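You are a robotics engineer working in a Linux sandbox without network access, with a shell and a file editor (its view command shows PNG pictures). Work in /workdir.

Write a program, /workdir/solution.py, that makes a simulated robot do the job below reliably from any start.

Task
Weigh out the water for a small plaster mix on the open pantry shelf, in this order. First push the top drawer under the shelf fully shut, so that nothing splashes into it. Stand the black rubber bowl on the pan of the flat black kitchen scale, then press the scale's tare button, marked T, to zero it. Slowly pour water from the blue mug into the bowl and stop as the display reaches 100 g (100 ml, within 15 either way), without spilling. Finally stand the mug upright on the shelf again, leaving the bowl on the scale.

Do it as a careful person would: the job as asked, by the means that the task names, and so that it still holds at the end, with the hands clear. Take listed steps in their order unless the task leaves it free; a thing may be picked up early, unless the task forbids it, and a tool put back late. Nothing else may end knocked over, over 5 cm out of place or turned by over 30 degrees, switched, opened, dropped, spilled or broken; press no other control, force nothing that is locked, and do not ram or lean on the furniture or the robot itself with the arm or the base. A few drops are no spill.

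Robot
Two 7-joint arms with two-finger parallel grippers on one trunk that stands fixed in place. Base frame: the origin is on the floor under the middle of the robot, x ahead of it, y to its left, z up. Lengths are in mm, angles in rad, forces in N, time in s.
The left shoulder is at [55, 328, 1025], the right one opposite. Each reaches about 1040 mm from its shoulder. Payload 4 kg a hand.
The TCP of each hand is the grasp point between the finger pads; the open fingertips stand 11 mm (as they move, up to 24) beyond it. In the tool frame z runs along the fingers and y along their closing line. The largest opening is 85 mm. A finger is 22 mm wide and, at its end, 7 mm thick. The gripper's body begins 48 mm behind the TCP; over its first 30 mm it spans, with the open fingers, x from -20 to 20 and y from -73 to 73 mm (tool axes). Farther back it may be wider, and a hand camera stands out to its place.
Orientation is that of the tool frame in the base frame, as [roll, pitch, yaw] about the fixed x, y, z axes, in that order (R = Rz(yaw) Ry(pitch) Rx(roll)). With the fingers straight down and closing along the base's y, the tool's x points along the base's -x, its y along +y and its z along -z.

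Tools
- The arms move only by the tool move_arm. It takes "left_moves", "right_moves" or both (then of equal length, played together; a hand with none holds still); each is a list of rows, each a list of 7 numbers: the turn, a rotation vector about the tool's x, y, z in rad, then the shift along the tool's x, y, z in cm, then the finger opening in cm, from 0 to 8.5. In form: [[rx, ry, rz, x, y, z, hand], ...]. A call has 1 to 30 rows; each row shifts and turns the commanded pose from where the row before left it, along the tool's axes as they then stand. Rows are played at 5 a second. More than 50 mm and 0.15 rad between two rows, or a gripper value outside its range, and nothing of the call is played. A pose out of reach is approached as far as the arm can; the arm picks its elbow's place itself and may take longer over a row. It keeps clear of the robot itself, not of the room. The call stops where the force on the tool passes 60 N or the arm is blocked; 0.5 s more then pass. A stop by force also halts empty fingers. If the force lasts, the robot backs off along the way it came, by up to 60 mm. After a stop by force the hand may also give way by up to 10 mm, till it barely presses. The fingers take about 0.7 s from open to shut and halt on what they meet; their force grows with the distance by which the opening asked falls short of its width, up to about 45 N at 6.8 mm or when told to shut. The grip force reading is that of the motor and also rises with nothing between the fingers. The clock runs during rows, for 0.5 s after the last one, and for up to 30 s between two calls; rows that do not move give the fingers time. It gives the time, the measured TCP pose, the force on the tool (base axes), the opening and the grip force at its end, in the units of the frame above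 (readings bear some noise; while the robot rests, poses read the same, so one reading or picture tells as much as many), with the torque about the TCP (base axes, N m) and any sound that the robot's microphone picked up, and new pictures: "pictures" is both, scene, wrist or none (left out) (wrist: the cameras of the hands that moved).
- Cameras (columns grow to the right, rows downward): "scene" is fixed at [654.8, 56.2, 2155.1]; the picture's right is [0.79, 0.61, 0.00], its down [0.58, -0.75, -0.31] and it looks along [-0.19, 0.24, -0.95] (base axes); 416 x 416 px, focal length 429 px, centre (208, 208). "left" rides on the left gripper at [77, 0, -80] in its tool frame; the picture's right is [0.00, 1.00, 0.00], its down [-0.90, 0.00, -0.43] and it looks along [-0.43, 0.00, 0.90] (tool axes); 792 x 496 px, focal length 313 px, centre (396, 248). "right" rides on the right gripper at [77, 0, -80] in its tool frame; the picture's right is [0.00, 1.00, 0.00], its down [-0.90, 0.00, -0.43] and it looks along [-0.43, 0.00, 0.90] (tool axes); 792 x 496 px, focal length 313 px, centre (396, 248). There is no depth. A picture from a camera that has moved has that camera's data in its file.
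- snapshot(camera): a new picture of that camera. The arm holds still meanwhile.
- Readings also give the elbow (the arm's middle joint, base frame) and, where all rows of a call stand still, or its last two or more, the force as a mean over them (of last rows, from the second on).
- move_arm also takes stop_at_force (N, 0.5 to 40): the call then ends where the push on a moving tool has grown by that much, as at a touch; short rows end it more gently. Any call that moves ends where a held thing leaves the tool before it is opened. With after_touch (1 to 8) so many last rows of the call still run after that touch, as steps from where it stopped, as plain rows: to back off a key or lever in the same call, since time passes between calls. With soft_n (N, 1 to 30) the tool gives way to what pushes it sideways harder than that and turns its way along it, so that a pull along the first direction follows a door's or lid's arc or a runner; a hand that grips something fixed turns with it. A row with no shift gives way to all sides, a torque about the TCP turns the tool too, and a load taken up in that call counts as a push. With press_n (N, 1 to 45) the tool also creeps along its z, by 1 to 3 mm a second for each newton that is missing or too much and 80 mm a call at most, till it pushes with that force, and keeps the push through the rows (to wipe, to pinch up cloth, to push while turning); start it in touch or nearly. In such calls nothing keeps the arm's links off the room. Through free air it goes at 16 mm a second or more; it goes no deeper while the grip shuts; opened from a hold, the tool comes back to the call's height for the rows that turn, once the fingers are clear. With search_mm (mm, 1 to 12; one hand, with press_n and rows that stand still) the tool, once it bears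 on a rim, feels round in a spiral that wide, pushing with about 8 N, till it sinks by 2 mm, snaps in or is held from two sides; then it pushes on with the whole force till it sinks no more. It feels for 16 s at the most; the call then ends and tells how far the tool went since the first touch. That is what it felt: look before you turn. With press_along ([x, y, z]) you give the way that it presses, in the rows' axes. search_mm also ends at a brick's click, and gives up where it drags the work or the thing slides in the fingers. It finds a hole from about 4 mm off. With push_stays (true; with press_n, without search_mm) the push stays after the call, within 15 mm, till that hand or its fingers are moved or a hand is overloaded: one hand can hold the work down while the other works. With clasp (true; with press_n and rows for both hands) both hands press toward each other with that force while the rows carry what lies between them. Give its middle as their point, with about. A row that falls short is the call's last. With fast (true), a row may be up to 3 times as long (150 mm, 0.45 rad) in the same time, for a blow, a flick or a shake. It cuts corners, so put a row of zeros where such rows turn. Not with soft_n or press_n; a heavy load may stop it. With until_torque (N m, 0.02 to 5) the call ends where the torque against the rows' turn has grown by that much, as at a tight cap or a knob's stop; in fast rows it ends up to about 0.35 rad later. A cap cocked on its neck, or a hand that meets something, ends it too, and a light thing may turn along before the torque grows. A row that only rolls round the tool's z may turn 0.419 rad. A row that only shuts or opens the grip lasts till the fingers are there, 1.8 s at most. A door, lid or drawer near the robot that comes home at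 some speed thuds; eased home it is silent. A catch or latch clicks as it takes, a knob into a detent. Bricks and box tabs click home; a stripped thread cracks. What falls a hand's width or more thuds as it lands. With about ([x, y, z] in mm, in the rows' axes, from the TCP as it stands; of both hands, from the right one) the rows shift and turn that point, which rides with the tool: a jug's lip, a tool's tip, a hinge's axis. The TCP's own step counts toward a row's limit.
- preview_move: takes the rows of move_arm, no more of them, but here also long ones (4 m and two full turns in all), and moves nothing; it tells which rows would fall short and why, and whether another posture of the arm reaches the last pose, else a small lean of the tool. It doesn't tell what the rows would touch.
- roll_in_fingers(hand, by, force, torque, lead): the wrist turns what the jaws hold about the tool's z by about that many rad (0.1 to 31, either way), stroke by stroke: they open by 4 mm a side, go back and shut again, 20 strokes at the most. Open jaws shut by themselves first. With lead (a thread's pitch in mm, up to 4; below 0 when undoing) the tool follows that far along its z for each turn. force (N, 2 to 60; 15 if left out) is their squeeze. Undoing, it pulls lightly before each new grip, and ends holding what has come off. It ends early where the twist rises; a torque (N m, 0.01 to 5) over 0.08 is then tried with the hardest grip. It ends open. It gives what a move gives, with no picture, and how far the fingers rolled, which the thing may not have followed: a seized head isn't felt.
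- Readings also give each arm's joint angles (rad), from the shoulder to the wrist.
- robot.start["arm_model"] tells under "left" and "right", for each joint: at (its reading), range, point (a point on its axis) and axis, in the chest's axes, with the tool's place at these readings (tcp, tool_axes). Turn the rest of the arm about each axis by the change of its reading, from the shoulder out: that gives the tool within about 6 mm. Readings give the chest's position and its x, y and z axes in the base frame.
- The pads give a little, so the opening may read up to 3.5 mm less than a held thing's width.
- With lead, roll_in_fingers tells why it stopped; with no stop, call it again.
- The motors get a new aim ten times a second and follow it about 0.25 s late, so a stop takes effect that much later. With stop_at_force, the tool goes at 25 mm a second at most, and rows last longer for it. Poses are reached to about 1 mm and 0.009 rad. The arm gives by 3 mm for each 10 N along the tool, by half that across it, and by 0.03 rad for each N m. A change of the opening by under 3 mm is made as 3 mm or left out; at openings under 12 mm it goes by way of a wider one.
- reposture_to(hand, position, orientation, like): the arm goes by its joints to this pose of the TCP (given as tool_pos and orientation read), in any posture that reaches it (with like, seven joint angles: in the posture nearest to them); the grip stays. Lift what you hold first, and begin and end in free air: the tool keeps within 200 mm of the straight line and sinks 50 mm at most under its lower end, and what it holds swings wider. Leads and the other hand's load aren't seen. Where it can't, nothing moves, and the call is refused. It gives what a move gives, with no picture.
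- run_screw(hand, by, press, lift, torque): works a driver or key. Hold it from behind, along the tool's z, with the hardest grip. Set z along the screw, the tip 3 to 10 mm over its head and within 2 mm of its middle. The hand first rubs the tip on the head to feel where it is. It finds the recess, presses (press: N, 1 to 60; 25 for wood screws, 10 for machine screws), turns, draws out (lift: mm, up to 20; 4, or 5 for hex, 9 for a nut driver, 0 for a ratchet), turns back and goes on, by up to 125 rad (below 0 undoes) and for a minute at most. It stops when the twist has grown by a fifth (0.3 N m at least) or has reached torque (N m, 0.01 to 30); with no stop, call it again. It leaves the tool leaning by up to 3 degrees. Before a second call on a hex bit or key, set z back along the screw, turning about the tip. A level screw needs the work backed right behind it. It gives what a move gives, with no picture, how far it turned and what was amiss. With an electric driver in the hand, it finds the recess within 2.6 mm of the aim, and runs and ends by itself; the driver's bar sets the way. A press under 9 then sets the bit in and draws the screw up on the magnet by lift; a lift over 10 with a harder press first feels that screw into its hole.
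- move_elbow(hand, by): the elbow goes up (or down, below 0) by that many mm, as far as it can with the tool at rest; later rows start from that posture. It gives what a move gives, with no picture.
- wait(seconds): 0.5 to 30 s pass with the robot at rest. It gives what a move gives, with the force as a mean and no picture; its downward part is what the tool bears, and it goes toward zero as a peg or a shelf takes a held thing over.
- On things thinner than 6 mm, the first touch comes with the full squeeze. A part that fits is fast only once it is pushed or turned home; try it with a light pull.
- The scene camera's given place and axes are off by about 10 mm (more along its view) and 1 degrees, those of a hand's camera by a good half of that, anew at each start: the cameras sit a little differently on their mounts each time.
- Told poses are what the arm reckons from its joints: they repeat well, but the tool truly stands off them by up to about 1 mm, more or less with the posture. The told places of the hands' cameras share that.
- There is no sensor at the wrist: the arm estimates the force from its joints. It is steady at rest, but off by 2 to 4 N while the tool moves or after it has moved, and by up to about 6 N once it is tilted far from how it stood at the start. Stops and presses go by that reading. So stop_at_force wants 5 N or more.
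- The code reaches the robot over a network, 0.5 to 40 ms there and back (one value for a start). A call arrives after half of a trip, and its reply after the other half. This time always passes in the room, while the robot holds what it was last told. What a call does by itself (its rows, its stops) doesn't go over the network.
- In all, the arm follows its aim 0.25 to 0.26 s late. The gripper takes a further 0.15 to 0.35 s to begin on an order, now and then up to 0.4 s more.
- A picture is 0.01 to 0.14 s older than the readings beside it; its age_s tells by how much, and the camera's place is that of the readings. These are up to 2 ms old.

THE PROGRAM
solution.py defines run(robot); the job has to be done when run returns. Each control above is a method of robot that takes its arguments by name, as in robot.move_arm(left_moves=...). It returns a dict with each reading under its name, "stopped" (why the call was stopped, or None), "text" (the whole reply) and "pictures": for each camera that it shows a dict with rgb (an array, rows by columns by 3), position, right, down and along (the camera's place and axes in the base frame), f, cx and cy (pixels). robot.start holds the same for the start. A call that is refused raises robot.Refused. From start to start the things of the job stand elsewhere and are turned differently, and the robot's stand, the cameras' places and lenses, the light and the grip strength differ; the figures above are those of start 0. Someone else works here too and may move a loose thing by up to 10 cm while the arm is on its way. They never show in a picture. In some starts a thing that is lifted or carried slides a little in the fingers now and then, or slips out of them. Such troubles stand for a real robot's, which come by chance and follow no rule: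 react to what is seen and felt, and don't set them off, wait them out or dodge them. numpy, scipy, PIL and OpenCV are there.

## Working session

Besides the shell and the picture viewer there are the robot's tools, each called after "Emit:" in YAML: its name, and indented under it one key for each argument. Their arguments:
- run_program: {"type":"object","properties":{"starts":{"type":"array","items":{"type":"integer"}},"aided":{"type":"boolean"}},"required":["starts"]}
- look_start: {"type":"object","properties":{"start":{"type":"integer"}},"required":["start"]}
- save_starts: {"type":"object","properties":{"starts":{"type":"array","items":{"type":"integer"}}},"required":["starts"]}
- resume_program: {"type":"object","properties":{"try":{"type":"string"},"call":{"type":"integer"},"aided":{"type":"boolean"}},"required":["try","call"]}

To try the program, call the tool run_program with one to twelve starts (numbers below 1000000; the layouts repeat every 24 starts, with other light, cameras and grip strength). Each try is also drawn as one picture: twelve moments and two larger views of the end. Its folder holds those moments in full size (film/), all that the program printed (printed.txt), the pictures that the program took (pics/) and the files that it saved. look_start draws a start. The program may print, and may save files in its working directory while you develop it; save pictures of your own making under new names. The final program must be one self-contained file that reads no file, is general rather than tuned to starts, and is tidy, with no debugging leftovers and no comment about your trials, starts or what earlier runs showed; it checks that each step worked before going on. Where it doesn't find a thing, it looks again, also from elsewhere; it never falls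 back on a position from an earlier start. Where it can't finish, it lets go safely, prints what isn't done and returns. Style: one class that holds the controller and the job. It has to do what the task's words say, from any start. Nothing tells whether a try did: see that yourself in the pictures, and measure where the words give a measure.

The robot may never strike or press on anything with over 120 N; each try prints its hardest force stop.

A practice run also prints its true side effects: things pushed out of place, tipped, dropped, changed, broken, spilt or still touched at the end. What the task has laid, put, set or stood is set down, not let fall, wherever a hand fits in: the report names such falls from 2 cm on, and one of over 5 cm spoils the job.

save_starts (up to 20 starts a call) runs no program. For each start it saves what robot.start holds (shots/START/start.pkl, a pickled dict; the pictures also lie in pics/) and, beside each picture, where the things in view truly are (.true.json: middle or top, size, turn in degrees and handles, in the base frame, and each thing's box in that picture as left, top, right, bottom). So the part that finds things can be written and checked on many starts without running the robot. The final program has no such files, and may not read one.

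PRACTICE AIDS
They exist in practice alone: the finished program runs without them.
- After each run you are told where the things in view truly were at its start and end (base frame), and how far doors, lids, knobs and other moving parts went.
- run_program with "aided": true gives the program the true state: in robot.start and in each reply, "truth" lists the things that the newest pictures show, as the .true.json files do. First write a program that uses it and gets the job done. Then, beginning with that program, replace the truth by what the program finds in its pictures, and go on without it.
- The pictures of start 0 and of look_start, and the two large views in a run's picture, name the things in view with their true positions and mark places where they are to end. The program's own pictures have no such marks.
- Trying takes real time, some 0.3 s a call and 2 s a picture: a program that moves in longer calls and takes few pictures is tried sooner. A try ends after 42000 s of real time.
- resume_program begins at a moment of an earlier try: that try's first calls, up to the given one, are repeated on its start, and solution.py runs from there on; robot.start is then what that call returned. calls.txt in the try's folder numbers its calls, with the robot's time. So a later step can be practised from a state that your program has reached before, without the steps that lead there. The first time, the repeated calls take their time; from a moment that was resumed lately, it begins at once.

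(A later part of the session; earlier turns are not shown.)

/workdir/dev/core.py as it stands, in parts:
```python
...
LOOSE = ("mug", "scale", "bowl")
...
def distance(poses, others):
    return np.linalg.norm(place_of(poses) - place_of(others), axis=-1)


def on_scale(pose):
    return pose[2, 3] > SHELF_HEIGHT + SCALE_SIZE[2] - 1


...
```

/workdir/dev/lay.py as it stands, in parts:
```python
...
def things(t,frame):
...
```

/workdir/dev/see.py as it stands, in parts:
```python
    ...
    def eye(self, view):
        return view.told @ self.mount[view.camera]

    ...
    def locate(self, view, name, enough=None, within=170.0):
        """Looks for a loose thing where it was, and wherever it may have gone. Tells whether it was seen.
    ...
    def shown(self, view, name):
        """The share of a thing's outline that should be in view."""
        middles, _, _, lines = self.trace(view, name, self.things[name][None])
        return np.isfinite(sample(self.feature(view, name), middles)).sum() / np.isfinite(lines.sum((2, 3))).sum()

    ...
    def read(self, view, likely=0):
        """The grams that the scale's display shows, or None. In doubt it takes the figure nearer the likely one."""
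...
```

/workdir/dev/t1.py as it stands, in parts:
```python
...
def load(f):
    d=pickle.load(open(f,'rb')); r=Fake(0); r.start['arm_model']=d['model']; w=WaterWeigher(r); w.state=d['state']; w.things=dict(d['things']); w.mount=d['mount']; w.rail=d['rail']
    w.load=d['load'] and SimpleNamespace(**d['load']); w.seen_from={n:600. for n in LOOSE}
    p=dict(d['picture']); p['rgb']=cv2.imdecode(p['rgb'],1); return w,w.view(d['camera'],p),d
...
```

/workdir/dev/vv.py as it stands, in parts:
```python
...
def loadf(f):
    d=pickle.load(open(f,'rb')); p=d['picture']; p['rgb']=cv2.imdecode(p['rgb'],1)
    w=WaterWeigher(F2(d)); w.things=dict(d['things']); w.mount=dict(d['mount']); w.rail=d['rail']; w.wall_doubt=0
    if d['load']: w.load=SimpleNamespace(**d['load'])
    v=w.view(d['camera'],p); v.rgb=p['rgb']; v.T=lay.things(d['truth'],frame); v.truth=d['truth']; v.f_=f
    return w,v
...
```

Emit:
run_program:
  starts: [48,50,51,55,56,59,61,62,66,67,69,71]
  aided: true

```text
start 48: the program ran to its end; ended at 331 s after 216 calls; force stops 0; side effects: none; picture: runs/024_start48/film.png
truly, at the start (base frame, mm): top pantry drawer middle [532.0, 483.0, 805.0], slid to 100.0 (shut 0.0, open 430.0); rubber bowl middle [841.0, 180.0, 1064.0], turned 175.0 degrees; kitchen scale pan top [606.0, 424.0, 1052.0], turned -45.0 degrees; kitchen scale tare button middle [571.0, 311.0, 1053.0], slid to -0.0 (shut 0.0, open 2.0); mug middle [346.0, 488.0, 1081.0], turned 157.0 degrees; pantry shelf top [577.0, 548.0, 1034.0], turned -45.0 degrees; kitchen scale middle [593.0, 411.0, 1043.0], turned -45.0 degrees
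truly, at the end (base frame, mm): top pantry drawer middle [603.0, 554.0, 805.0], slid to -0.0 (shut 0.0, open 430.0); rubber bowl middle [616.0, 425.0, 1082.0], turned 172.0 degrees; kitchen scale pan top [606.0, 424.0, 1052.0], turned -45.0 degrees; kitchen scale tare button middle [571.0, 311.0, 1053.0], slid to -0.0 (shut 0.0, open 2.0); mug middle [347.0, 491.0, 1081.0], turned 151.0 degrees; pantry shelf top [577.0, 548.0, 1034.0], turned -45.0 degrees; kitchen scale middle [593.0, 411.0, 1043.0], turned -45.0 degrees
truly, parts that move: top pantry drawer slides from 0 (shut) to 430 (open) mm: 100 at the start, -0 to 100 on the way, -0 at the end; kitchen scale tare button slides from 0 (shut) to 2 (open) mm: -0 at the start, -0 to 1.6 on the way, -0 at the end
the display last showed 95 g

start 50: the program ran to its end; ended at 349 s after 233 calls; force stops 0; side effects: none; picture: runs/024_start50/film.png
truly, at the start (base frame, mm): top pantry drawer middle [718.0, 15.0, 805.0], slid to 100.0 (shut 0.0, open 430.0); rubber bowl middle [601.0, -8.0, 1064.0], turned -163.0 degrees; kitchen scale pan top [728.0, 166.0, 1052.0], turned -90.0 degrees; mug middle [635.0, 371.0, 1081.0], turned 23.0 degrees; pantry shelf top [796.0, 29.0, 1034.0], turned -90.0 degrees; kitchen scale middle [710.0, 166.0, 1043.0], turned -90.0 degrees
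truly, at the end (base frame, mm): top pantry drawer middle [818.0, 15.0, 805.0], slid to -0.0 (shut 0.0, open 430.0); rubber bowl middle [732.0, 162.0, 1082.0], turned -163.0 degrees; kitchen scale pan top [728.0, 166.0, 1052.0], turned -90.0 degrees; kitchen scale tare button middle [624.0, 111.0, 1053.0], slid to -0.0 (shut 0.0, open 2.0); mug middle [636.0, 369.0, 1081.0], turned 25.0 degrees; pantry shelf top [796.0, 29.0, 1034.0], turned -90.0 degrees
truly, parts that move: top pantry drawer slides from 0 (shut) to 430 (open) mm: 100 at the start, 0 to 100 on the way, -0 at the end; kitchen scale tare button slides from 0 (shut) to 2 (open) mm: -0 at the start, -0 to 2 on the way, -0 at the end
setback: not to be found: bowl
the display last showed 100 g

start 51: the program ran to its end; ended at 334 s after 210 calls; force stops 0; side effects: none; picture: runs/024_start51/film.png
truly, at the start (base frame, mm): top pantry drawer middle [718.0, -35.0, 805.0], slid to 100.0 (shut 0.0, open 430.0); rubber bowl middle [782.0, -401.0, 1064.0], turned -17.0 degrees; kitchen scale pan top [645.0, -20.0, 1052.0], turned -90.0 degrees; kitchen scale tare button middle [541.0, -75.0, 1053.0], slid to -0.0 (shut 0.0, open 2.0); mug middle [770.0, 387.0, 1081.0], turned 35.0 degrees; pantry shelf top [796.0, -21.0, 1034.0], turned -90.0 degrees; kitchen scale middle [627.0, -20.0, 1043.0], turned -90.0 degrees
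truly, at the end (base frame, mm): rubber bowl middle [642.0, -21.0, 1082.0], turned 14.0 degrees; kitchen scale pan top [645.0, -20.0, 1052.0], turned -90.0 degrees; mug middle [773.0, 386.0, 1081.0], turned 34.0 degrees; pantry shelf top [796.0, -21.0, 1034.0], turned -90.0 degrees
truly, parts that move: top pantry drawer slides from 0 (shut) to 430 (open) mm: 100 at the start, 0 to 100 on the way, -0 at the end; kitchen scale tare button slides from 0 (shut) to 2 (open) mm: -0 at the start, -0 to 2 on the way, -0 at the end
the display last showed 97 g

start 55: the program ran to its end; ended at 321 s after 212 calls; force stops 0; side effects: none; picture: runs/024_start55/film.png
truly, at the start (base frame, mm): top pantry drawer middle [718.0, 65.0, 805.0], slid to 100.0 (shut 0.0, open 430.0); rubber bowl middle [603.0, -293.0, 1064.0], turned -119.0 degrees; kitchen scale pan top [728.0, 46.0, 1052.0], turned -90.0 degrees; kitchen scale tare button middle [624.0, -9.0, 1053.0], slid to -0.0 (shut 0.0, open 2.0); mug middle [796.0, 497.0, 1081.0], turned 32.0 degrees; pantry shelf top [796.0, 79.0, 1034.0], turned -90.0 degrees
truly, at the end (base frame, mm): top pantry drawer middle [818.0, 65.0, 805.0], slid to -0.0 (shut 0.0, open 430.0); rubber bowl middle [727.0, 49.0, 1082.0], turned -47.0 degrees; kitchen scale pan top [728.0, 46.0, 1052.0], turned -90.0 degrees; kitchen scale tare button middle [624.0, -9.0, 1053.0], slid to -0.0 (shut 0.0, open 2.0); mug middle [797.0, 497.0, 1081.0], turned 32.0 degrees; pantry shelf top [796.0, 79.0, 1034.0], turned -90.0 degrees
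truly, parts that move: top pantry drawer slides from 0 (shut) to 430 (open) mm: 100 at the start, -0 to 100 on the way, -0 at the end; kitchen scale tare button slides from 0 (shut) to 2 (open) mm: -0 at the start, -0 to 2 on the way, -0 at the end
setback: it found no way there; nothing moved
the display last showed 95 g

start 56: the program ran to its end; ended at 432 s after 273 calls; force stops 0; side effects: none; picture: runs/024_start56/film.png
truly, at the start (base frame, mm): top pantry drawer middle [718.0, 65.0, 805.0], slid to 100.0 (shut 0.0, open 430.0); rubber bowl middle [905.0, -253.0, 1064.0], turned -78.0 degrees; kitchen scale pan top [728.0, -64.0, 1052.0], turned -90.0 degrees; mug middle [878.0, 275.0, 1081.0], turned 142.0 degrees; pantry shelf top [796.0, 79.0, 1034.0], turned -90.0 degrees; kitchen scale middle [710.0, -64.0, 1043.0], turned -90.0 degrees
truly, at the end (base frame, mm): top pantry drawer middle [818.0, 65.0, 805.0], slid to -0.0 (shut 0.0, open 430.0); rubber bowl middle [699.0, -58.0, 1082.0], turned -107.0 degrees; kitchen scale pan top [728.0, -64.0, 1052.0], turned -90.0 degrees; kitchen scale tare button middle [624.0, -119.0, 1053.0], slid to -0.0 (shut 0.0, open 2.0); mug middle [879.0, 275.0, 1081.0], turned 141.0 degrees; pantry shelf top [796.0, 79.0, 1034.0], turned -90.0 degrees
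truly, parts that move: top pantry drawer slides from 0 (shut) to 430 (open) mm: 100 at the start, -0 to 100 on the way, -0 at the end; kitchen scale tare button slides from 0 (shut) to 2 (open) mm: -0 at the start, -0 to 1.6 on the way, -0 at the end
setback: it found no way there; nothing moved
setback: the scale is not ready for pouring
the display last showed 97 g

start 59: the program ran to its end; ended at 384 s after 250 calls; force stops 0; side effects: none; picture: runs/024_start59/film.png
truly, at the start (base frame, mm): top pantry drawer middle [718.0, 15.0, 805.0], slid to 100.0 (shut 0.0, open 430.0); rubber bowl middle [772.0, -293.0, 1064.0], turned -67.0 degrees; kitchen scale pan top [728.0, -106.0, 1052.0], turned -90.0 degrees; mug middle [623.0, 355.0, 1081.0], turned 169.0 degrees; pantry shelf top [796.0, 29.0, 1034.0], turned -90.0 degrees; kitchen scale middle [710.0, -106.0, 1043.0], turned -90.0 degrees
truly, at the end (base frame, mm): top pantry drawer middle [818.0, 15.0, 805.0], slid to -0.0 (shut 0.0, open 430.0); rubber bowl middle [726.0, -105.0, 1082.0], turned -35.0 degrees; kitchen scale pan top [728.0, -106.0, 1052.0], turned -90.0 degrees; kitchen scale tare button middle [624.0, -161.0, 1053.0], slid to -0.0 (shut 0.0, open 2.0); mug middle [662.0, 174.0, 1081.0], turned 114.0 degrees; pantry shelf top [796.0, 29.0, 1034.0], turned -90.0 degrees
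truly, parts that move: top pantry drawer slides from 0 (shut) to 430 (open) mm: 100 at the start, -0 to 100 on the way, -0 at the end; kitchen scale tare button slides from 0 (shut) to 2 (open) mm: -0 at the start, -0 to 1.5 on the way, -0 at the end
setback: it found no way there; nothing moved
the display last showed 96 g

start 61: the program ran to its end; ended at 331 s after 215 calls; force stops 0; side effects: none; picture: runs/024_start61/film.png
truly, at the start (base frame, mm): top pantry drawer middle [718.0, 65.0, 805.0], slid to 100.0 (shut 0.0, open 430.0); rubber bowl middle [655.0, -189.0, 1064.0], turned 156.0 degrees; kitchen scale pan top [635.0, 80.0, 1052.0], turned -90.0 degrees; kitchen scale tare button middle [531.0, 25.0, 1053.0], slid to -0.0 (shut 0.0, open 2.0); mug middle [688.0, 347.0, 1081.0], turned -77.0 degrees; pantry shelf top [796.0, 79.0, 1034.0], turned -90.0 degrees; kitchen scale middle [617.0, 80.0, 1043.0], turned -90.0 degrees
truly, at the end (base frame, mm): top pantry drawer middle [818.0, 65.0, 805.0], slid to -0.0 (shut 0.0, open 430.0); rubber bowl middle [635.0, 77.0, 1082.0], turned -154.0 degrees; kitchen scale pan top [635.0, 80.0, 1052.0], turned -90.0 degrees; kitchen scale tare button middle [531.0, 25.0, 1053.0], slid to -0.0 (shut 0.0, open 2.0); mug middle [687.0, 343.0, 1081.0], turned -85.0 degrees; pantry shelf top [796.0, 79.0, 1034.0], turned -90.0 degrees
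truly, parts that move: top pantry drawer slides from 0 (shut) to 430 (open) mm: 100 at the start, -0 to 100 on the way, -0 at the end; kitchen scale tare button slides from 0 (shut) to 2 (open) mm: -0 at the start, -0 to 1.1 on the way, -0 at the end
the display last showed 98 g

start 62: the program ran to its end; ended at 307 s after 204 calls; force stops 0; side effects: none; picture: runs/024_start62/film.png
truly, at the start (base frame, mm): top pantry drawer middle [768.0, 15.0, 805.0], slid to 100.0 (shut 0.0, open 430.0); rubber bowl middle [828.0, -124.0, 1064.0], turned 107.0 degrees; kitchen scale pan top [778.0, 98.0, 1052.0], turned -90.0 degrees; kitchen scale tare button middle [674.0, 43.0, 1053.0], slid to -0.0 (shut 0.0, open 2.0); mug middle [917.0, 250.0, 1081.0], turned 7.0 degrees; pantry shelf top [846.0, 29.0, 1034.0], turned -90.0 degrees
truly, at the end (base frame, mm): rubber bowl middle [777.0, 99.0, 1082.0], turned 138.0 degrees; kitchen scale pan top [778.0, 98.0, 1052.0], turned -90.0 degrees; mug middle [923.0, 247.0, 1081.0], turned 3.0 degrees; pantry shelf top [846.0, 29.0, 1034.0], turned -90.0 degrees
truly, parts that move: top pantry drawer slides from 0 (shut) to 430 (open) mm: 100 at the start, -0 to 100 on the way, -0 at the end; kitchen scale tare button slides from 0 (shut) to 2 (open) mm: -0 at the start, -0 to 2 on the way, -0 at the end
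the display last showed 100 g

start 66: the program ran to its end; ended at 323 s after 211 calls; force stops 0; side effects: none; picture: runs/024_start66/film.png
truly, at the start (base frame, mm): top pantry drawer middle [718.0, -35.0, 805.0], slid to 100.0 (shut 0.0, open 430.0); rubber bowl middle [721.0, -200.0, 1064.0], turned -100.0 degrees; kitchen scale pan top [728.0, 69.0, 1052.0], turned -90.0 degrees; mug middle [794.0, 405.0, 1081.0], turned -117.0 degrees; pantry shelf top [796.0, -21.0, 1034.0], turned -90.0 degrees; kitchen scale middle [710.0, 69.0, 1043.0], turned -90.0 degrees
truly, at the end (base frame, mm): top pantry drawer middle [818.0, -35.0, 805.0], slid to -0.0 (shut 0.0, open 430.0); rubber bowl middle [721.0, 68.0, 1082.0], turned -66.0 degrees; kitchen scale pan top [728.0, 69.0, 1052.0], turned -90.0 degrees; mug middle [793.0, 404.0, 1081.0], turned -118.0 degrees; pantry shelf top [796.0, -21.0, 1034.0], turned -90.0 degrees
truly, parts that move: top pantry drawer slides from 0 (shut) to 430 (open) mm: 100 at the start, 0 to 100 on the way, -0 at the end; kitchen scale tare button slides from 0 (shut) to 2 (open) mm: -0 at the start, -0 to 1.2 on the way, -0 at the end
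the display last showed 98 g

start 67: the program ran to its end; ended at 309 s after 210 calls; force stops 0; side effects: none; picture: runs/024_start67/film.png
truly, at the start (base frame, mm): top pantry drawer middle [718.0, 15.0, 805.0], slid to 100.0 (shut 0.0, open 430.0); rubber bowl middle [656.0, -290.0, 1064.0], turned -24.0 degrees; kitchen scale pan top [728.0, -85.0, 1052.0], turned -90.0 degrees; mug middle [802.0, 190.0, 1081.0], turned -114.0 degrees; pantry shelf top [796.0, 29.0, 1034.0], turned -90.0 degrees; kitchen scale middle [710.0, -85.0, 1043.0], turned -90.0 degrees
truly, at the end (base frame, mm): rubber bowl middle [729.0, -85.0, 1082.0], turned 10.0 degrees; kitchen scale pan top [728.0, -85.0, 1052.0], turned -90.0 degrees; kitchen scale tare button middle [624.0, -140.0, 1053.0], slid to -0.0 (shut 0.0, open 2.0); mug middle [805.0, 189.0, 1081.0], turned -114.0 degrees; pantry shelf top [796.0, 29.0, 1034.0], turned -90.0 degrees
truly, parts that move: top pantry drawer slides from 0 (shut) to 430 (open) mm: 100 at the start, -0 to 100 on the way, -0 at the end; kitchen scale tare button slides from 0 (shut) to 2 (open) mm: -0 at the start, -0 to 0.9 on the way, -0 at the end
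setback: it found no way there; nothing moved
the display last showed 97 g

start 69: the program ran to its end; ended at 329 s after 221 calls; force stops 0; side effects: none; picture: runs/024_start69/film.png
truly, at the start (base frame, mm): top pantry drawer middle [768.0, 15.0, 805.0], slid to 100.0 (shut 0.0, open 430.0); rubber bowl middle [694.0, -90.0, 1064.0], turned -81.0 degrees; kitchen scale pan top [778.0, 212.0, 1052.0], turned -90.0 degrees; mug middle [866.0, 417.0, 1081.0], turned 160.0 degrees; pantry shelf top [846.0, 29.0, 1034.0], turned -90.0 degrees; kitchen scale middle [760.0, 212.0, 1043.0], turned -90.0 degrees
truly, at the end (base frame, mm): top pantry drawer middle [868.0, 15.0, 805.0], slid to -0.0 (shut 0.0, open 430.0); rubber bowl middle [777.0, 212.0, 1082.0], turned -43.0 degrees; kitchen scale pan top [778.0, 212.0, 1052.0], turned -90.0 degrees; kitchen scale tare button middle [674.0, 157.0, 1053.0], slid to -0.0 (shut 0.0, open 2.0); mug middle [866.0, 418.0, 1081.0], turned 159.0 degrees; pantry shelf top [846.0, 29.0, 1034.0], turned -90.0 degrees
truly, parts that move: top pantry drawer slides from 0 (shut) to 430 (open) mm: 100 at the start, -0 to 100 on the way, -0 at the end; kitchen scale tare button slides from 0 (shut) to 2 (open) mm: -0 at the start, -0 to 2 on the way, -0 at the end
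the display last showed 97 g

start 71: the program ran to its end; ended at 313 s after 205 calls; force stops 0; side effects: none; picture: runs/024_start71/film.png
truly, at the start (base frame, mm): top pantry drawer middle [532.0, 483.0, 805.0], slid to 100.0 (shut 0.0, open 430.0); rubber bowl middle [721.0, 167.0, 1064.0], turned -101.0 degrees; kitchen scale pan top [605.0, 424.0, 1052.0], turned -45.0 degrees; kitchen scale tare button middle [571.0, 312.0, 1053.0], slid to -0.0 (shut 0.0, open 2.0); mug middle [477.0, 760.0, 1081.0], turned -24.0 degrees; pantry shelf top [577.0, 548.0, 1034.0], turned -45.0 degrees; kitchen scale middle [593.0, 412.0, 1043.0], turned -45.0 degrees
truly, at the end (base frame, mm): top pantry drawer middle [603.0, 554.0, 805.0], slid to -0.0 (shut 0.0, open 430.0); rubber bowl middle [605.0, 424.0, 1082.0], turned -93.0 degrees; kitchen scale pan top [605.0, 424.0, 1052.0], turned -45.0 degrees; kitchen scale tare button middle [571.0, 312.0, 1053.0], slid to -0.0 (shut 0.0, open 2.0); mug middle [477.0, 763.0, 1081.0], turned -23.0 degrees; pantry shelf top [577.0, 548.0, 1034.0], turned -45.0 degrees; kitchen scale middle [593.0, 412.0, 1043.0], turned -45.0 degrees
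truly, parts that move: top pantry drawer slides from 0 (shut) to 430 (open) mm: 100 at the start, -0 to 100 on the way, -0 at the end; kitchen scale tare button slides from 0 (shut) to 2 (open) mm: -0 at the start, -0 to 1.6 on the way, -0 at the end
the display last showed 97 g
```

```bash
cd /workdir; grep -v -E "gauge|READ|  bay" runs/024_start56/log.txt | cut -c1-170
```

```text
[    1|  0.0]   v1 scene bay (0.83,) 0.81 [ -9.   -9.9 -11.3  -0.    0.   -0.1]
[    1|  0.0]   mount left [ 3.8  4.8 -6.8] [ 0.4 -0.5  0.2] 0.9
[    1|  0.0]   mount right [ 1.7  1.3 -2. ] [0.3 0.3 0.5] 0.79
[   27| 26.6] == measure_bay
[   27| 26.6] PLAN lookout_ways left 0.5 [ -75.  -373.9  292.1] veer 26 dip 33 []
[   38| 36.6] PLAN lookout_ways right 0.7 [ 150.  -373.9  292.1] veer -38 dip 33 []
[   54| 50.1]   v4 left bay (0.79,) 0.69 [6.9 3.  0.  0.  0.  0.2]
[   54| 50.1]   v5 right bay (0.73,) 0.74 [-2.7 -5.8  0.   0.   0.   0.1]
[   54| 50.1]   v6 scene bay (0.83,) 0.8 [ -9.1  -9.8 -11.1  -0.1   0.   -0.1]
[   54| 50.1]   v4 rail -360.5
[   54| 50.1]   v5 rail -360.5
[   54| 50.1]   v6 rail -332.5
[   54| 50.1] == survey
[   55| 50.1]   v7 scene bay (0.84,) 0.81 [ 2.5 -0.8 -1.7 -0.   0.2  0.3]
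[   55| 50.1]   v7 scene mug True (0.55,) q0.56 [-188.5  101.7    0. ] err [-1.5 -0.2  0. ] 4.0deg
[   56| 50.1]   v7 scene scale True (1.0,) q0.94 [143.6 -84.    0. ] err [ 3.8 -2.   0. ] -0.0deg
[   56| 50.1]   v7 scene bowl True (1.0,) q0.82 [335.  112.2   0. ] err [ 5.7 -0.4  0. ]
[   56| 50.1] == shut_drawer
[   56| 50.1] PLAN drawer_ways right 0.9 [   0.  -253.3  -76.9] veer -40 dip 25 []
[   68| 62.0]   grip right 0.0 21.1
[   82| 68.8]   feel right 12 True [  -0.4 -252.2  -77.1] to go 36.9 F [-2.4, -3.8, 1.6] ['heard: click']
[   91| 75.6] SETBACK in ['withdraw', 'g']
[  102| 86.5] == survey
[  102| 86.5]   v8 scene bay (0.84,) 0.8 [ 2.5 -1.3 -0.6  0.   0.1  0.2]
[  103| 86.5]   v8 scene mug True (0.56, 0.57) q0.56 [-189.1  101.5    0. ] err [-2.1  0.7  0. ] 4.0deg
[  103| 86.5]   v8 scene scale True (1.0, 1.0) q0.96 [143.  -84.2   0. ] err [ 3.2 -1.1  0. ] 0.0deg
[  103| 86.5]   v8 scene bowl True (1.0, 1.0) q0.82 [334.5 112.2   0. ] err [5.2 0.7 0. ]
[  103| 86.5] == place_bowl
[  104| 86.5] PLAN bowl_ways right 3.3 [385.   81.5  55.2] veer -20 dip 40 []
[  120|102.0]   v9 right bowl True (0.81, 0.81) q0.71 [332.7 109.4   0. ] err [-2.5 -2.2  0. ]
[  121|102.0] PLAN bowl_ways right 3.1 [389.6  93.3  55.2] veer -4 dip 40 []
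[  126|107.3]   feel right 12 False [389.   76.3  93.2] to go 0.3 F [-0.9, -2.7, 1.3] []
[  128|108.3]   v10 right bowl True (0.78, 0.78) q0.78 [332.3 109.4   0. ] err [-1.7 -2.   0. ]
[  131|111.8]   feel right 10 False [389.5  93.3  55.8] to go 0.7 F [-0.7, -2.2, 1.0] []
[  133|113.1]   grip right 7.6 26.1
[  146|121.8]   v11 right scale False (0.1, 0.07) qNone  
[  151|125.0]   feel right 6 True [ 189.8 -106.7   74.6] to go 31.4 F [0.0, -1.1, 1.6] []
[  160|131.7]   v12 right bowl True (0.66, 0.66) q0.73 [151.2 -67.1  18. ] err [-2.5 -1.8  0. ]
[  171|143.1] == survey
[  172|143.1]   v13 scene bay (0.84,) 0.82 [ 2.4 -0.7 -0.1  0.2  0.1  0.1]
[  172|143.1]   v13 scene mug True (0.55, 0.55) q0.57 [-189.2  101.9    0. ] err [-9.1 -1.   0. ] 3.7deg
[  173|143.1]   v13 scene scale True (0.99, 0.99) q0.94 [142.6 -83.7   0. ] err [-4.1 -2.5  0. ] 0.1deg
[  173|143.1]   v13 scene bowl True (0.67, 0.57) q0.4 [151.2 -67.1  18. ] err [-2.5 -1.8  0. ]
[  173|143.1] == tare
[  174|143.1] PLAN tare_ways right 1.2 [ 197.9 -171.2   41.3] veer 0 dip 65 []
[  187|156.5]   grip right 0.0 21.2
[  190|157.5]   v14 right scale True (0.65, 0.64) q0.57 [144.9 -82.9   0. ] err [-1.7 -1.7  0. ] 0.1deg
[  190|157.5]   v14 right bowl True (0.64, 0.65) q0.33 [152.8 -67.9  18. ] err [-0.9 -2.6  0. ]
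[  190|157.5] PLAN tare_ways right 1.0 [ 203.1 -173.5   40.7] veer 15 dip 55 []
[  199|164.7]   feel right 12 False [ 202.9 -173.9   58.4] to go 1.4 F [0.7, -2.2, 1.1] []
[  203|165.7]   v15 right scale True (0.49, 0.49) q0.49 [145.1 -82.8   0. ] err [-1.5 -1.6  0. ] 0.1deg
[  210|169.9]   feel right 8 True [ 203.1 -173.7   46.1] to go 7.8 F [0.2, -1.5, 2.3] ['heard: click']
[  217|175.5]   v16 right scale True (0.76, 0.76) q0.56 [145.1 -82.8   0. ] err [-1.5 -1.6  0. ] 0.1deg
[  223|181.5] == survey
[  224|181.5]   v17 scene bay (0.84,) 0.82 [-4.3 -1.8 -0.8 -0.1  0.2  0.3]
[  224|181.5]   v17 scene mug True (0.54, 0.55) q0.59 [-190.4  101.7    0. ] err [-10.3  -1.2   0. ] 3.7deg
[  225|181.5]   v17 scene scale True (1.0, 1.0) q0.92 [145.1 -82.8   0. ] err [-1.5 -1.6  0. ] 0.1deg
[  225|181.5]   v17 scene bowl True (0.6, 0.49) q0.35 [152.8 -67.9  18. ] err [12.1 24.4  0. ]
[  225|181.5] == pour
[  226|181.5] PLAN watch_ways right 4.9 [ 271.2 -317.6  179.7] veer 22 dip 30 [20054]
[  226|181.5] PLAN pour_ways left 13.8 [-190.4  101.7   70. ] veer -6 dip 40 [-60, -16]
[  239|194.5]   v18 left mug True (0.67, 0.66) q0.53 [-186.    96.8    0. ] err [ 0.6 -0.7  0. ] 1.0deg
[  240|194.5] PLAN watch_ways right 4.2 [ 220.6 -230.9   94.5] veer 35 dip 20 [13178]
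[  240|194.5] PLAN pour_ways left 13.6 [-186.    96.8   70. ] veer -12 dip 40 [-60, -46]
[  245|199.8]   feel left 12 False [-200.5   49.3  112.6] to go 0.9 F [0.8, -0.3, -1.6] []
[  247|200.8]   v19 left mug True (0.71, 0.71) q0.78 [-186.6   96.7    0. ] err [-0.1 -1.2  0. ] 1.6deg
[  251|206.0]   feel left 10 False [-186.3   97.1   69.6] to go 0.7 F [-0.3, 1.1, -1.0] []
[  254|207.8]   grip left 77.5 26.0
[  254|207.8] PLAN watch_ways right 4.0 [ 228.9 -236.6  154. ] veer 36 dip 30 [16043]
[  281|225.2]   v20 right scale True (0.73, 0.73) q0.49 [132.8 -81.6   0. ] err [-1.5 -1.6  0. ] 0.1deg
[  281|225.2]   v20 right bowl True (0.73, 0.25) q0.96 [128.9 -93.7  18. ] err [ 0.6 -2.8  0. ]
[  282|225.2] SETBACK in ['g']
[  282|225.2] == put_back
[  288|229.9]   feel left 6 True [-191.8  103.4   70. ] to go 30.0 F [0.3, 0.6, -2.9] []
[  294|234.6]   v21 left mug True (0.7, 0.69) q0.54 [-186.3   97.1    0. ] err [ 0.1 -0.5  0. ] 1.6deg
[  309|250.4] == survey
[  310|250.4]   v22 scene bay (0.84,) 0.81 [-4.2 -1.8 -1.3 -0.   0.2  0.2]
[  311|250.4]   v22 scene mug True (0.57, 0.57) q0.6 [-186.3   97.1    0. ] err [ 0.1 -0.5  0. ] 1.6deg
[  311|250.4]   v22 scene scale True (0.84, 0.85) q0.74 [137.5 -87.9   0. ] err [-1.5 -1.6  0. ] 0.1deg
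[  311|250.4]   v22 scene bowl True (0.61, 0.6) q0.4 [ 133.6 -100.    18. ] err [ 0.6 -2.8  0. ]
[  311|250.4] == place_bowl
[  312|250.4] PLAN bowl_ways right 1.7 [ 101.2 -149.6   75. ] veer 12 dip 59 []
[  323|261.3]   v23 right scale True (0.69, 0.69) q0.49 [137.5 -87.9   0. ] err [-1.5 -1.6  0. ] 0.1deg
[  323|261.3]   v23 right bowl True (0.69, 0.7) q0.46 [135.2 -95.4  18. ] err [2.2 1.9 0. ]
[  323|261.3] PLAN bowl_ways right 1.5 [  82.8 -122.8   74.2] veer -14 dip 49 []
[  328|266.5]   feel right 12 False [  85.4 -136.4  114. ] to go 1.1 F [0.3, -2.4, 1.6] []
[  330|267.6]   v24 right bowl True (0.65, 0.65) q0.46 [131.1 -99.   18. ] err [-1.9 -1.8  0. ]
[  343|281.4] == survey
[  343|281.4]   v25 scene bay (0.84,) 0.82 [2.9 2.5 0.3 0.1 0.1 0.2]
[  344|281.4]   v25 scene mug True (0.56, 0.56) q0.57 [-186.3   97.1    0. ] err [ 0.1 -0.5  0. ] 1.6deg
[  344|281.4]   v25 scene scale True (0.83, 0.84) q0.72 [137.5 -87.9   0. ] err [-1.5 -1.6  0. ] 0.1deg
[  345|281.4]   v25 scene bowl True (0.6, 0.59) q0.4 [131.1 -99.   18. ] err [-1.9 -1.8  0. ]
[  345|281.4] == pour
[  345|281.4] PLAN watch_ways right 4.9 [ 245.9 -249.   132.9] veer 37 dip 20 [16043]
[  345|281.4] PLAN pour_ways left 12.5 [-186.3   97.1   70. ] veer -6 dip 40 [50, -31]
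[  356|292.0]   v26 left mug True (0.66, 0.67) q0.57 [-186.2   96.8    0. ] err [-0.1 -0.7  0. ] 1.7deg
[  357|292.0] PLAN watch_ways right 5.1 [ 272.3 -267.8  211.1] veer 40 dip 40 [20054]
[  357|292.0] PLAN pour_ways left 12.3 [-186.2   96.8   70. ] veer -12 dip 40 [50, -16]
[  361|296.6]   feel left 12 False [-201.    49.5  112.8] to go 1.2 F [-1.0, -0.1, 0.0] []
[  364|297.7]   v27 left mug True (0.72, 0.74) q0.77 [-186.7   96.6    0. ] err [-0.5 -0.8  0. ] 2.0deg
[  368|302.1]   feel left 10 False [-186.6   96.2   70.5] to go 0.6 F [0.7, -0.2, -1.3] []
[  370|303.8]   grip left 78.0 25.7
[  370|303.8] PLAN watch_ways right 5.1 [ 243.6 -247.9  150.5] veer 37 dip 40 [16043]
[  388|314.7]   v28 right scale True (0.78, 0.78) q0.51 [137.6 -88.3   0. ] err [-1.5 -1.6  0. ] 0.1deg
[  389|314.7]   v28 right bowl True (0.72, 0.75) q0.98 [131.2 -99.5  18. ] err [-1.9 -1.8  0. ]
[  393|316.7] PLAN carry_ways left 8.2 [ -9.5 -22.6 169.9] veer 3 dip 40 []
[ 3502|359.2] == put_back
[ 3802|386.9]   feel left 6 True [-188.2   96.8   70.6] to go 31.9 F [-0.1, 0.2, -2.8] []
[ 3820|392.3]   v67 left mug True (0.68, 0.67) q0.57 [-187.3   97.7    0. ] err [-0.2 -0.9  0. ] 1.2deg
[ 3858|406.4] == survey
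[ 3859|406.4]   v68 scene bay (0.84,) 0.81 [ 3.1  2.7 -0.1  0.1  0.1  0.3]
[ 3860|406.4]   v68 scene mug True (0.53, 0.53) q0.59 [-187.3   97.7    0. ] err [-0.2 -0.9  0. ] 1.2deg
[ 3861|406.4]   v68 scene scale True (0.82, 0.82) q0.72 [137.7 -88.    0. ] err [-1.5 -1.6  0. ] 0.1deg
[ 3861|406.4]   v68 scene bowl False (0.34, 0.22) qNone  
[ 3861|406.4] PLAN lookout_ways left 1.0 [-143.2 -374.8  292.1] veer 2 dip 32 []
[ 3897|421.1] PLAN lookout_ways right 1.5 [ 225.  -373.9  292.1] veer -26 dip 32 []
[ 3925|431.7]   v69 left bowl True (0.52, 0.42) q0.52 [131.4 -99.1  18. ] err [-1.9 -1.8  0. ]
[ 3925|431.7] END setbacks 2
```

View /workdir/runs/024_start56/film.png

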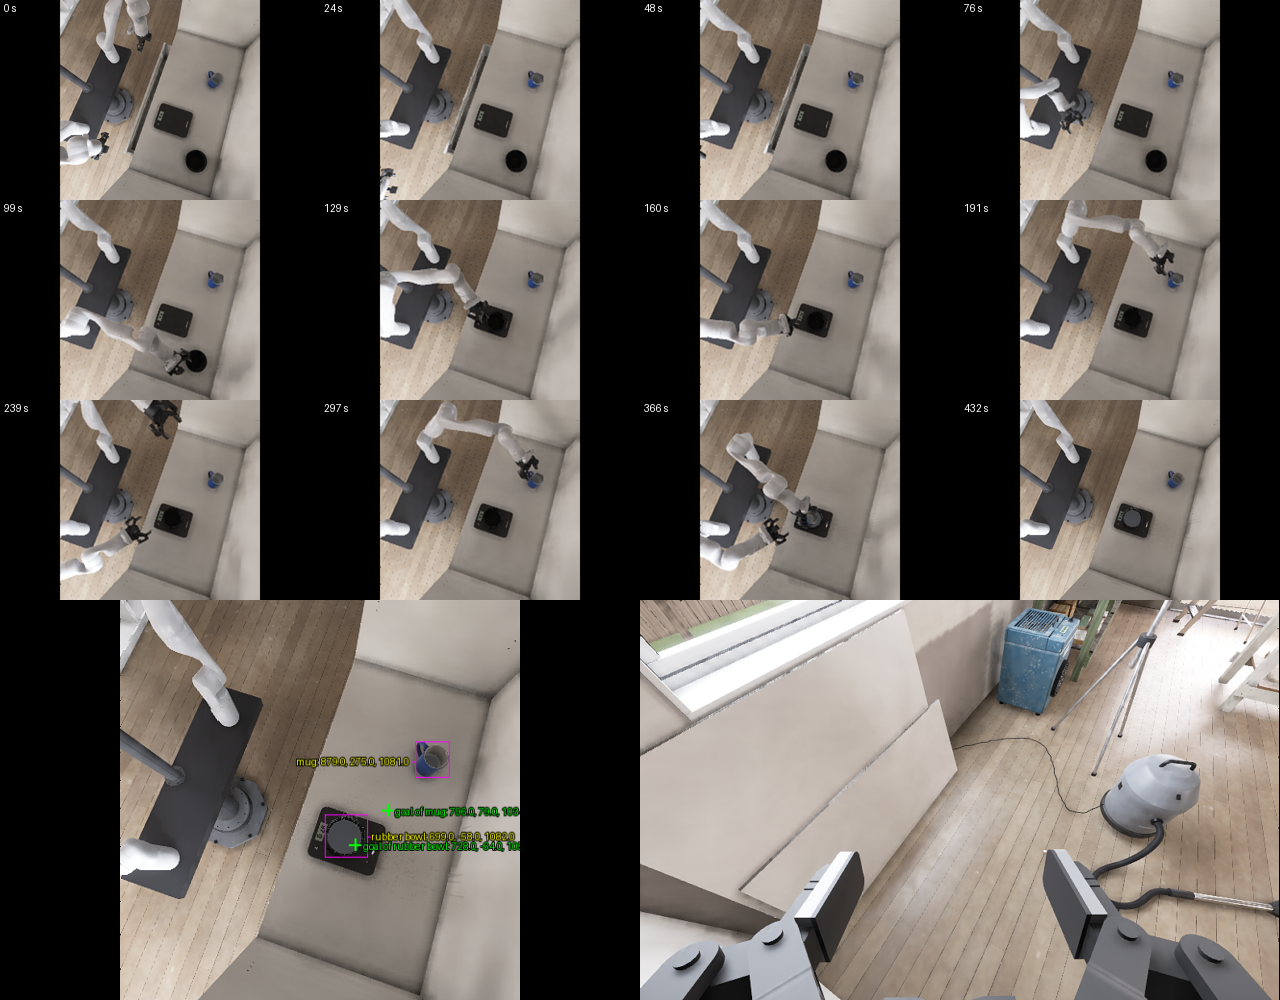

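```bash
cd /workdir; for s in 48 50 51 55 56 59 61 62 66 67 69 71; do echo -n "$s: "; grep -E "   bay " runs/024_start$s/log.txt | sed -E 's/.*bay ([0-9.]+|None) err \[ *([-0-9.]+) +([-0-9.]+) .*\] (.*)deg/\1:(\2,\3,\4)/' | tr '\n' ' '; echo; done; python3 - <<'EOF'
import pickle
for n in range(11,22):
    d=pickle.load(open(f'/workdir/runs/024_start56/view{n:03d}.pkl','rb'))
    print(n,d['camera'],d['state']['time'],{k:(v.get('centre'),v.get('tilt')) for k,v in d['truth'].items() if 'bowl' in k})
EOF
```

```text
48: 0.21:(0.5,0.1,-0.0) 0.12:(0.5,0.1,-0.0) 0.18:(0.5,0.1,-0.0) 0.03:(0.5,0.1,-0.0) 0.0:(0.5,0.1,-0.0) 0.06:(0.5,0.1,-0.0) 0.0:(0.5,0.1,-0.0) 0.0:(0.5,0.1,-0.0) 0.39:(-0.9,-1.4,-0.0) 0.0:(-0.9,-1.4,-0.0) 
50: 0.0:(-2.7,0.4,-0.0) 0.0:(-2.7,0.4,-0.0) 0.07:(-2.7,0.4,-0.0) 0.0:(-2.7,0.4,-0.0) 0.0:(-2.7,0.4,-0.0) 0.0:(-2.7,0.4,-0.0) 0.82:(-0.9,2.8,-0.1) 0.7:(-2.,7.7,-0.2) 0.35:(-12.2,8.6,-0.1) 0.76:(-1.6,4.9,-0.2) 
51: 0.23:(-1.5,-0.4,-0.1) 0.09:(-1.5,-0.4,-0.1) 0.06:(-1.5,-0.4,-0.1) 0.0:(-1.5,-0.4,-0.1) 0.0:(-1.5,-0.4,-0.1) 0.0:(-1.5,-0.4,-0.1) 0.35:(-4.1,6.4,-0.1) 0.27:(-3.8,9.6,-0.1) 0.05:(-3.8,9.6,-0.1) 0.42:(-3.3,8.2,-0.1) 
55: 0.18:(0.5,0.2,0.3) 0.09:(0.5,0.2,0.3) 0.11:(0.5,0.2,0.3) 0.2:(0.5,0.2,0.3) 0.0:(0.5,0.2,0.3) 0.02:(0.5,0.2,0.3) 0.36:(-0.3,3.7,0.3) 0.23:(-0.3,3.7,0.3) 0.14:(-0.3,3.7,0.3) 0.39:(-0.3,3.8,0.3) 0.09:(-0.3,3.8,0.3) 0.1:(-0.3,3.8,0.3) 
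56: 0.33:(-3.7,-0.7,0.2) 0.27:(-2.4,-1.,0.3) 0.4:(-4.8,-2.3,0.2) 0.05:(-4.8,-2.3,0.2) 0.0:(-4.8,-2.3,0.2) 0.01:(-4.8,-2.3,0.2) 0.39:(1.7,3.1,0.2) 0.31:(1.7,2.8,0.2) 0.38:(7.4,-3.5,0.2) 0.36:(2.8,2.8,0.2) 0.09:(2.8,2.8,0.2) 0.1:(2.8,2.8,0.2) 0.36:(2.6,3.1,0.2) 0.31:(2.6,3.2,0.2) 0.11:(2.6,3.2,0.2) 0.36:(2.5,2.9,0.2) 
59: 0.35:(-2.2,4.1,0.1) 0.24:(-2.2,4.1,0.1) 0.18:(-2.2,4.1,0.1) 0.0:(-2.2,4.1,0.1) 0.0:(-2.2,4.1,0.1) 0.0:(-2.2,4.1,0.1) 0.12:(-2.2,4.1,0.1) 0.12:(-2.2,4.1,0.1) 0.02:(-2.2,4.1,0.1) 0.42:(-6.2,7.,0.1) 0.38:(-10.,11.2,0.1) 0.16:(-10.,11.2,0.1) 0.44:(-8.3,8.6,0.1) 
61: 0.19:(3.3,-0.7,-0.1) 0.02:(3.3,-0.7,-0.1) 0.03:(3.3,-0.7,-0.1) 0.0:(3.3,-0.7,-0.1) 0.0:(3.3,-0.7,-0.1) 0.0:(3.3,-0.7,-0.1) 0.74:(-3.6,3.4,-0.4) 0.56:(-8.4,6.3,-0.7) 0.11:(-8.4,6.3,-0.7) 0.76:(-4.2,4.3,-0.7) 
62: 0.25:(2.4,0.2,-0.0) 0.22:(2.4,0.2,-0.0) 0.28:(3.4,7.8,-0.0) 0.15:(3.4,7.8,-0.0) 0.0:(3.4,7.8,-0.0) 0.0:(3.4,7.8,-0.0) 0.46:(-3.9,3.9,-0.1) 0.36:(-1.4,4.8,-0.2) 0.17:(-1.4,4.8,-0.2) 0.52:(-5.3,3.7,-0.2) 
66: 0.28:(-4.2,-7.4,0.1) 0.07:(-4.2,-7.4,0.1) 0.15:(-4.2,-7.4,0.1) 0.0:(-4.2,-7.4,0.1) 0.0:(-4.2,-7.4,0.1) 0.0:(-4.2,-7.4,0.1) 0.22:(-4.2,-7.4,0.1) 0.17:(-4.2,-7.4,0.1) 0.33:(-3.3,-3.7,-0.1) 0.24:(-3.3,-3.7,-0.1) 
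67: 0.17:(2.,1.,0.0) 0.15:(2.,1.,0.0) 0.17:(2.,1.,0.0) 0.15:(2.,1.,0.0) 0.07:(2.,1.,0.0) 0.0:(2.,1.,0.0) 0.0:(2.,1.,0.0) 0.0:(2.,1.,0.0) 0.56:(2.,1.1,-0.0) 0.41:(3.4,3.7,-0.1) 0.34:(4.,12.7,-0.2) 0.57:(1.9,2.2,-0.1) 
69: 0.12:(2.9,-0.1,0.0) 0.04:(2.9,-0.1,0.0) 0.18:(2.9,-0.1,0.0) 0.0:(2.9,-0.1,0.0) 0.0:(2.9,-0.1,0.0) 0.0:(2.9,-0.1,0.0) 0.31:(0.,1.8,0.0) 0.29:(-0.3,2.,0.1) 0.39:(4.3,-2.8,0.1) 0.31:(0.5,1.6,0.1) 
71: 0.12:(0.5,-0.2,0.3) 0.1:(0.5,-0.2,0.3) 0.12:(0.5,-0.2,0.3) 0.1:(0.5,-0.2,0.3) 0.0:(0.5,-0.2,0.3) 0.08:(0.5,-0.2,0.3) 0.19:(0.5,-0.2,0.3) 0.15:(0.5,-0.2,0.3) 0.46:(-4.4,5.2,0.3) 0.18:(-4.4,5.2,0.3) 
11 right 121.8 {'rubber bowl': ([724.0, -69.0, 1100.0], 4)}
12 right 131.7 {'rubber bowl': ([726.0, -71.0, 1082.0], 0)}
13 scene 143.1 {'rubber bowl': ([726.0, -71.0, 1082.0], 0)}
14 right 157.5 {'rubber bowl': ([726.0, -71.0, 1082.0], 0)}
15 right 165.7 {'rubber bowl': ([699.0, -58.0, 1082.0], 0)}
16 right 175.5 {'rubber bowl': ([699.0, -58.0, 1082.0], 0)}
17 scene 181.5 {'rubber bowl': ([699.0, -58.0, 1082.0], 0)}
18 left 194.5 {'rubber bowl': ([699.0, -58.0, 1082.0], 0)}
19 left 200.8 {'rubber bowl': ([699.0, -58.0, 1082.0], 0)}
20 right 225.2 {'rubber bowl': ([699.0, -58.0, 1082.0], 0)}
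21 left 234.6 {'rubber bowl': ([699.0, -58.0, 1082.0], 0)}
```

```bash
cd /workdir; cat > dev/t2.py <<'EOF'
import sys; sys.argv=sys.argv[:3]
exec(open('/workdir/dev/vv.py').read())
fs=sorted(glob.glob('/workdir/runs/02[34]_*/view*.pkl'))[int(sys.argv[1])::2]; out=[]
for f in fs:
    d=pickle.load(open(f,'rb'))
    if d['camera']=='scene' or d['load'] or 'bowl' not in d['things']: continue
    w,v=loadf(f); S=[]
    orig=w.search
    def srch(*a):
        r=orig(*a); S.append(r[1]); return r
    w.search=srch
    for n in LOOSE:
        w.seen_from={k:1e9 for k in LOOSE}; S.clear(); keep=w.things[n]; sh=w.shown(v,n); w.locate(v,n,-9.)
        e=distance(w.things[n],v.T[n]); out.append((f.split('/')[-2],int(f[-7:-4]),n,bool(on_scale(v.T[n])),round(float(sh),2),[round(float(s),2) for s in S],round(float(e),1),round(float(distance(keep,v.T[n])),1),round(float(distance(w.eye(v),v.T[n])))))
        if e>10: w.things[n]=keep
pickle.dump(out,open(f'/tmp/t2_{sys.argv[1]}.pkl','wb'))
EOF
(timeout 570 python3 dev/t2.py 0 & timeout 570 python3 dev/t2.py 1; wait); python3 - <<'EOF'
import pickle
o=pickle.load(open('/tmp/t2_0.pkl','rb'))+pickle.load(open('/tmp/t2_1.pkl','rb'))
print(len(o))
for n in ('bowl','scale','mug'):
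    bad=sorted([r for r in o if r[2]==n and r[6]>10],key=lambda r:-max(r[5]))[:10]
    print(n); [print('  ',r) for r in bad]
print([r for r in o if r[0]=='024_start56' and r[1] in (15,16) and r[2]=='bowl'])
import numpy as np
print(np.sort([max(r[5]) for r in o if r[2]=='bowl' and r[3] and r[8]<350 and r[6]<10]).round(2)[:40])
EOF
```

```text
789
bowl
   ('024_start56', 16, 'bowl', True, 1.0, [0.76, 0.56], 14.5, 27.2, 261)
   ('023_start44', 71, 'bowl', True, 1.0, [0.62, 0.47], 10.8, 1.9, 554)
   ('024_start56', 15, 'bowl', True, 0.59, [0.56, 0.4], 29.6, 27.2, 175)
   ('024_start48', 18, 'bowl', True, 0.0, [0.44, 0.0], 111.8, 2.0, 380)
   ('024_start48', 59, 'bowl', True, 0.0, [0.44, 0.03], 112.4, 4.6, 386)
   ('024_start48', 19, 'bowl', True, 0.0, [0.4, 0.0], 95.9, 2.0, 338)
   ('024_start56', 18, 'bowl', True, 0.0, [0.23, 0.0], 27.2, 27.2, 430)
   ('024_start56', 19, 'bowl', True, 0.0, [0.12, 0.0], 27.2, 27.2, 416)
scale
   ('023_start44', 15, 'scale', False, 0.19, [0.19, 0.17], 14.0, 14.1, 429)
   ('023_start46', 19, 'scale', False, 0.15, [0.17, 0.15], 10.1, 0.8, 408)
   ('024_start59', 10, 'scale', False, 0.11, [0.12, 0.11], 12.9, 2.1, 308)
   ('024_start69', 10, 'scale', False, 0.06, [0.1, 0.08], 10.7, 6.7, 421)
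   ('023_start44', 16, 'scale', False, 0.0, [0.0, 0.0], 14.1, 14.1, 492)
mug
   ('023_start44', 71, 'mug', False, 1.0, [0.69, 0.69], 14.9, 10.5, 705)
   ('023_start44', 78, 'mug', False, 1.0, [0.66, 0.66], 13.9, 10.5, 641)
   ('024_start71', 61, 'mug', False, 1.0, [0.64, 0.64], 13.7, 0.9, 654)
   ('023_start33', 10, 'mug', False, 0.0, [0.13, 0.0], 88.8, 1.6, 505)
   ('024_start50', 10, 'mug', False, 0.0, [0.09, 0.0], 88.6, 6.7, 490)
   ('023_start25', 9, 'mug', False, 0.0, [0.0, 0.0], 12.8, 12.8, 544)
   ('023_start25', 13, 'mug', False, 0.0, [0.0, 0.0], 12.8, 12.8, 519)
   ('023_start25', 15, 'mug', False, 0.0, [0.0, 0.0], 12.8, 12.8, 335)
   ('023_start25', 17, 'mug', False, 0.0, [0.0, 0.0], 12.8, 12.8, 465)
   ('023_start40', 10, 'mug', False, 0.0, [0.0, 0.0], 12.7, 12.7, 419)
[('024_start56', 16, 'bowl', True, 1.0, [0.76, 0.56], 14.5, 27.2, 261), ('024_start56', 15, 'bowl', True, 0.59, [0.56, 0.4], 29.6, 27.2, 175)]
[0.   0.   0.   0.   0.   0.   0.   0.   0.   0.05 0.07 0.1  0.16 0.19
 0.19 0.22 0.23 0.23 0.23 0.23 0.25 0.27 0.33 0.33 0.4  0.42 0.45 0.45
 0.45 0.47 0.47 0.48 0.49 0.5  0.5  0.51 0.51 0.52 0.52 0.53]
```

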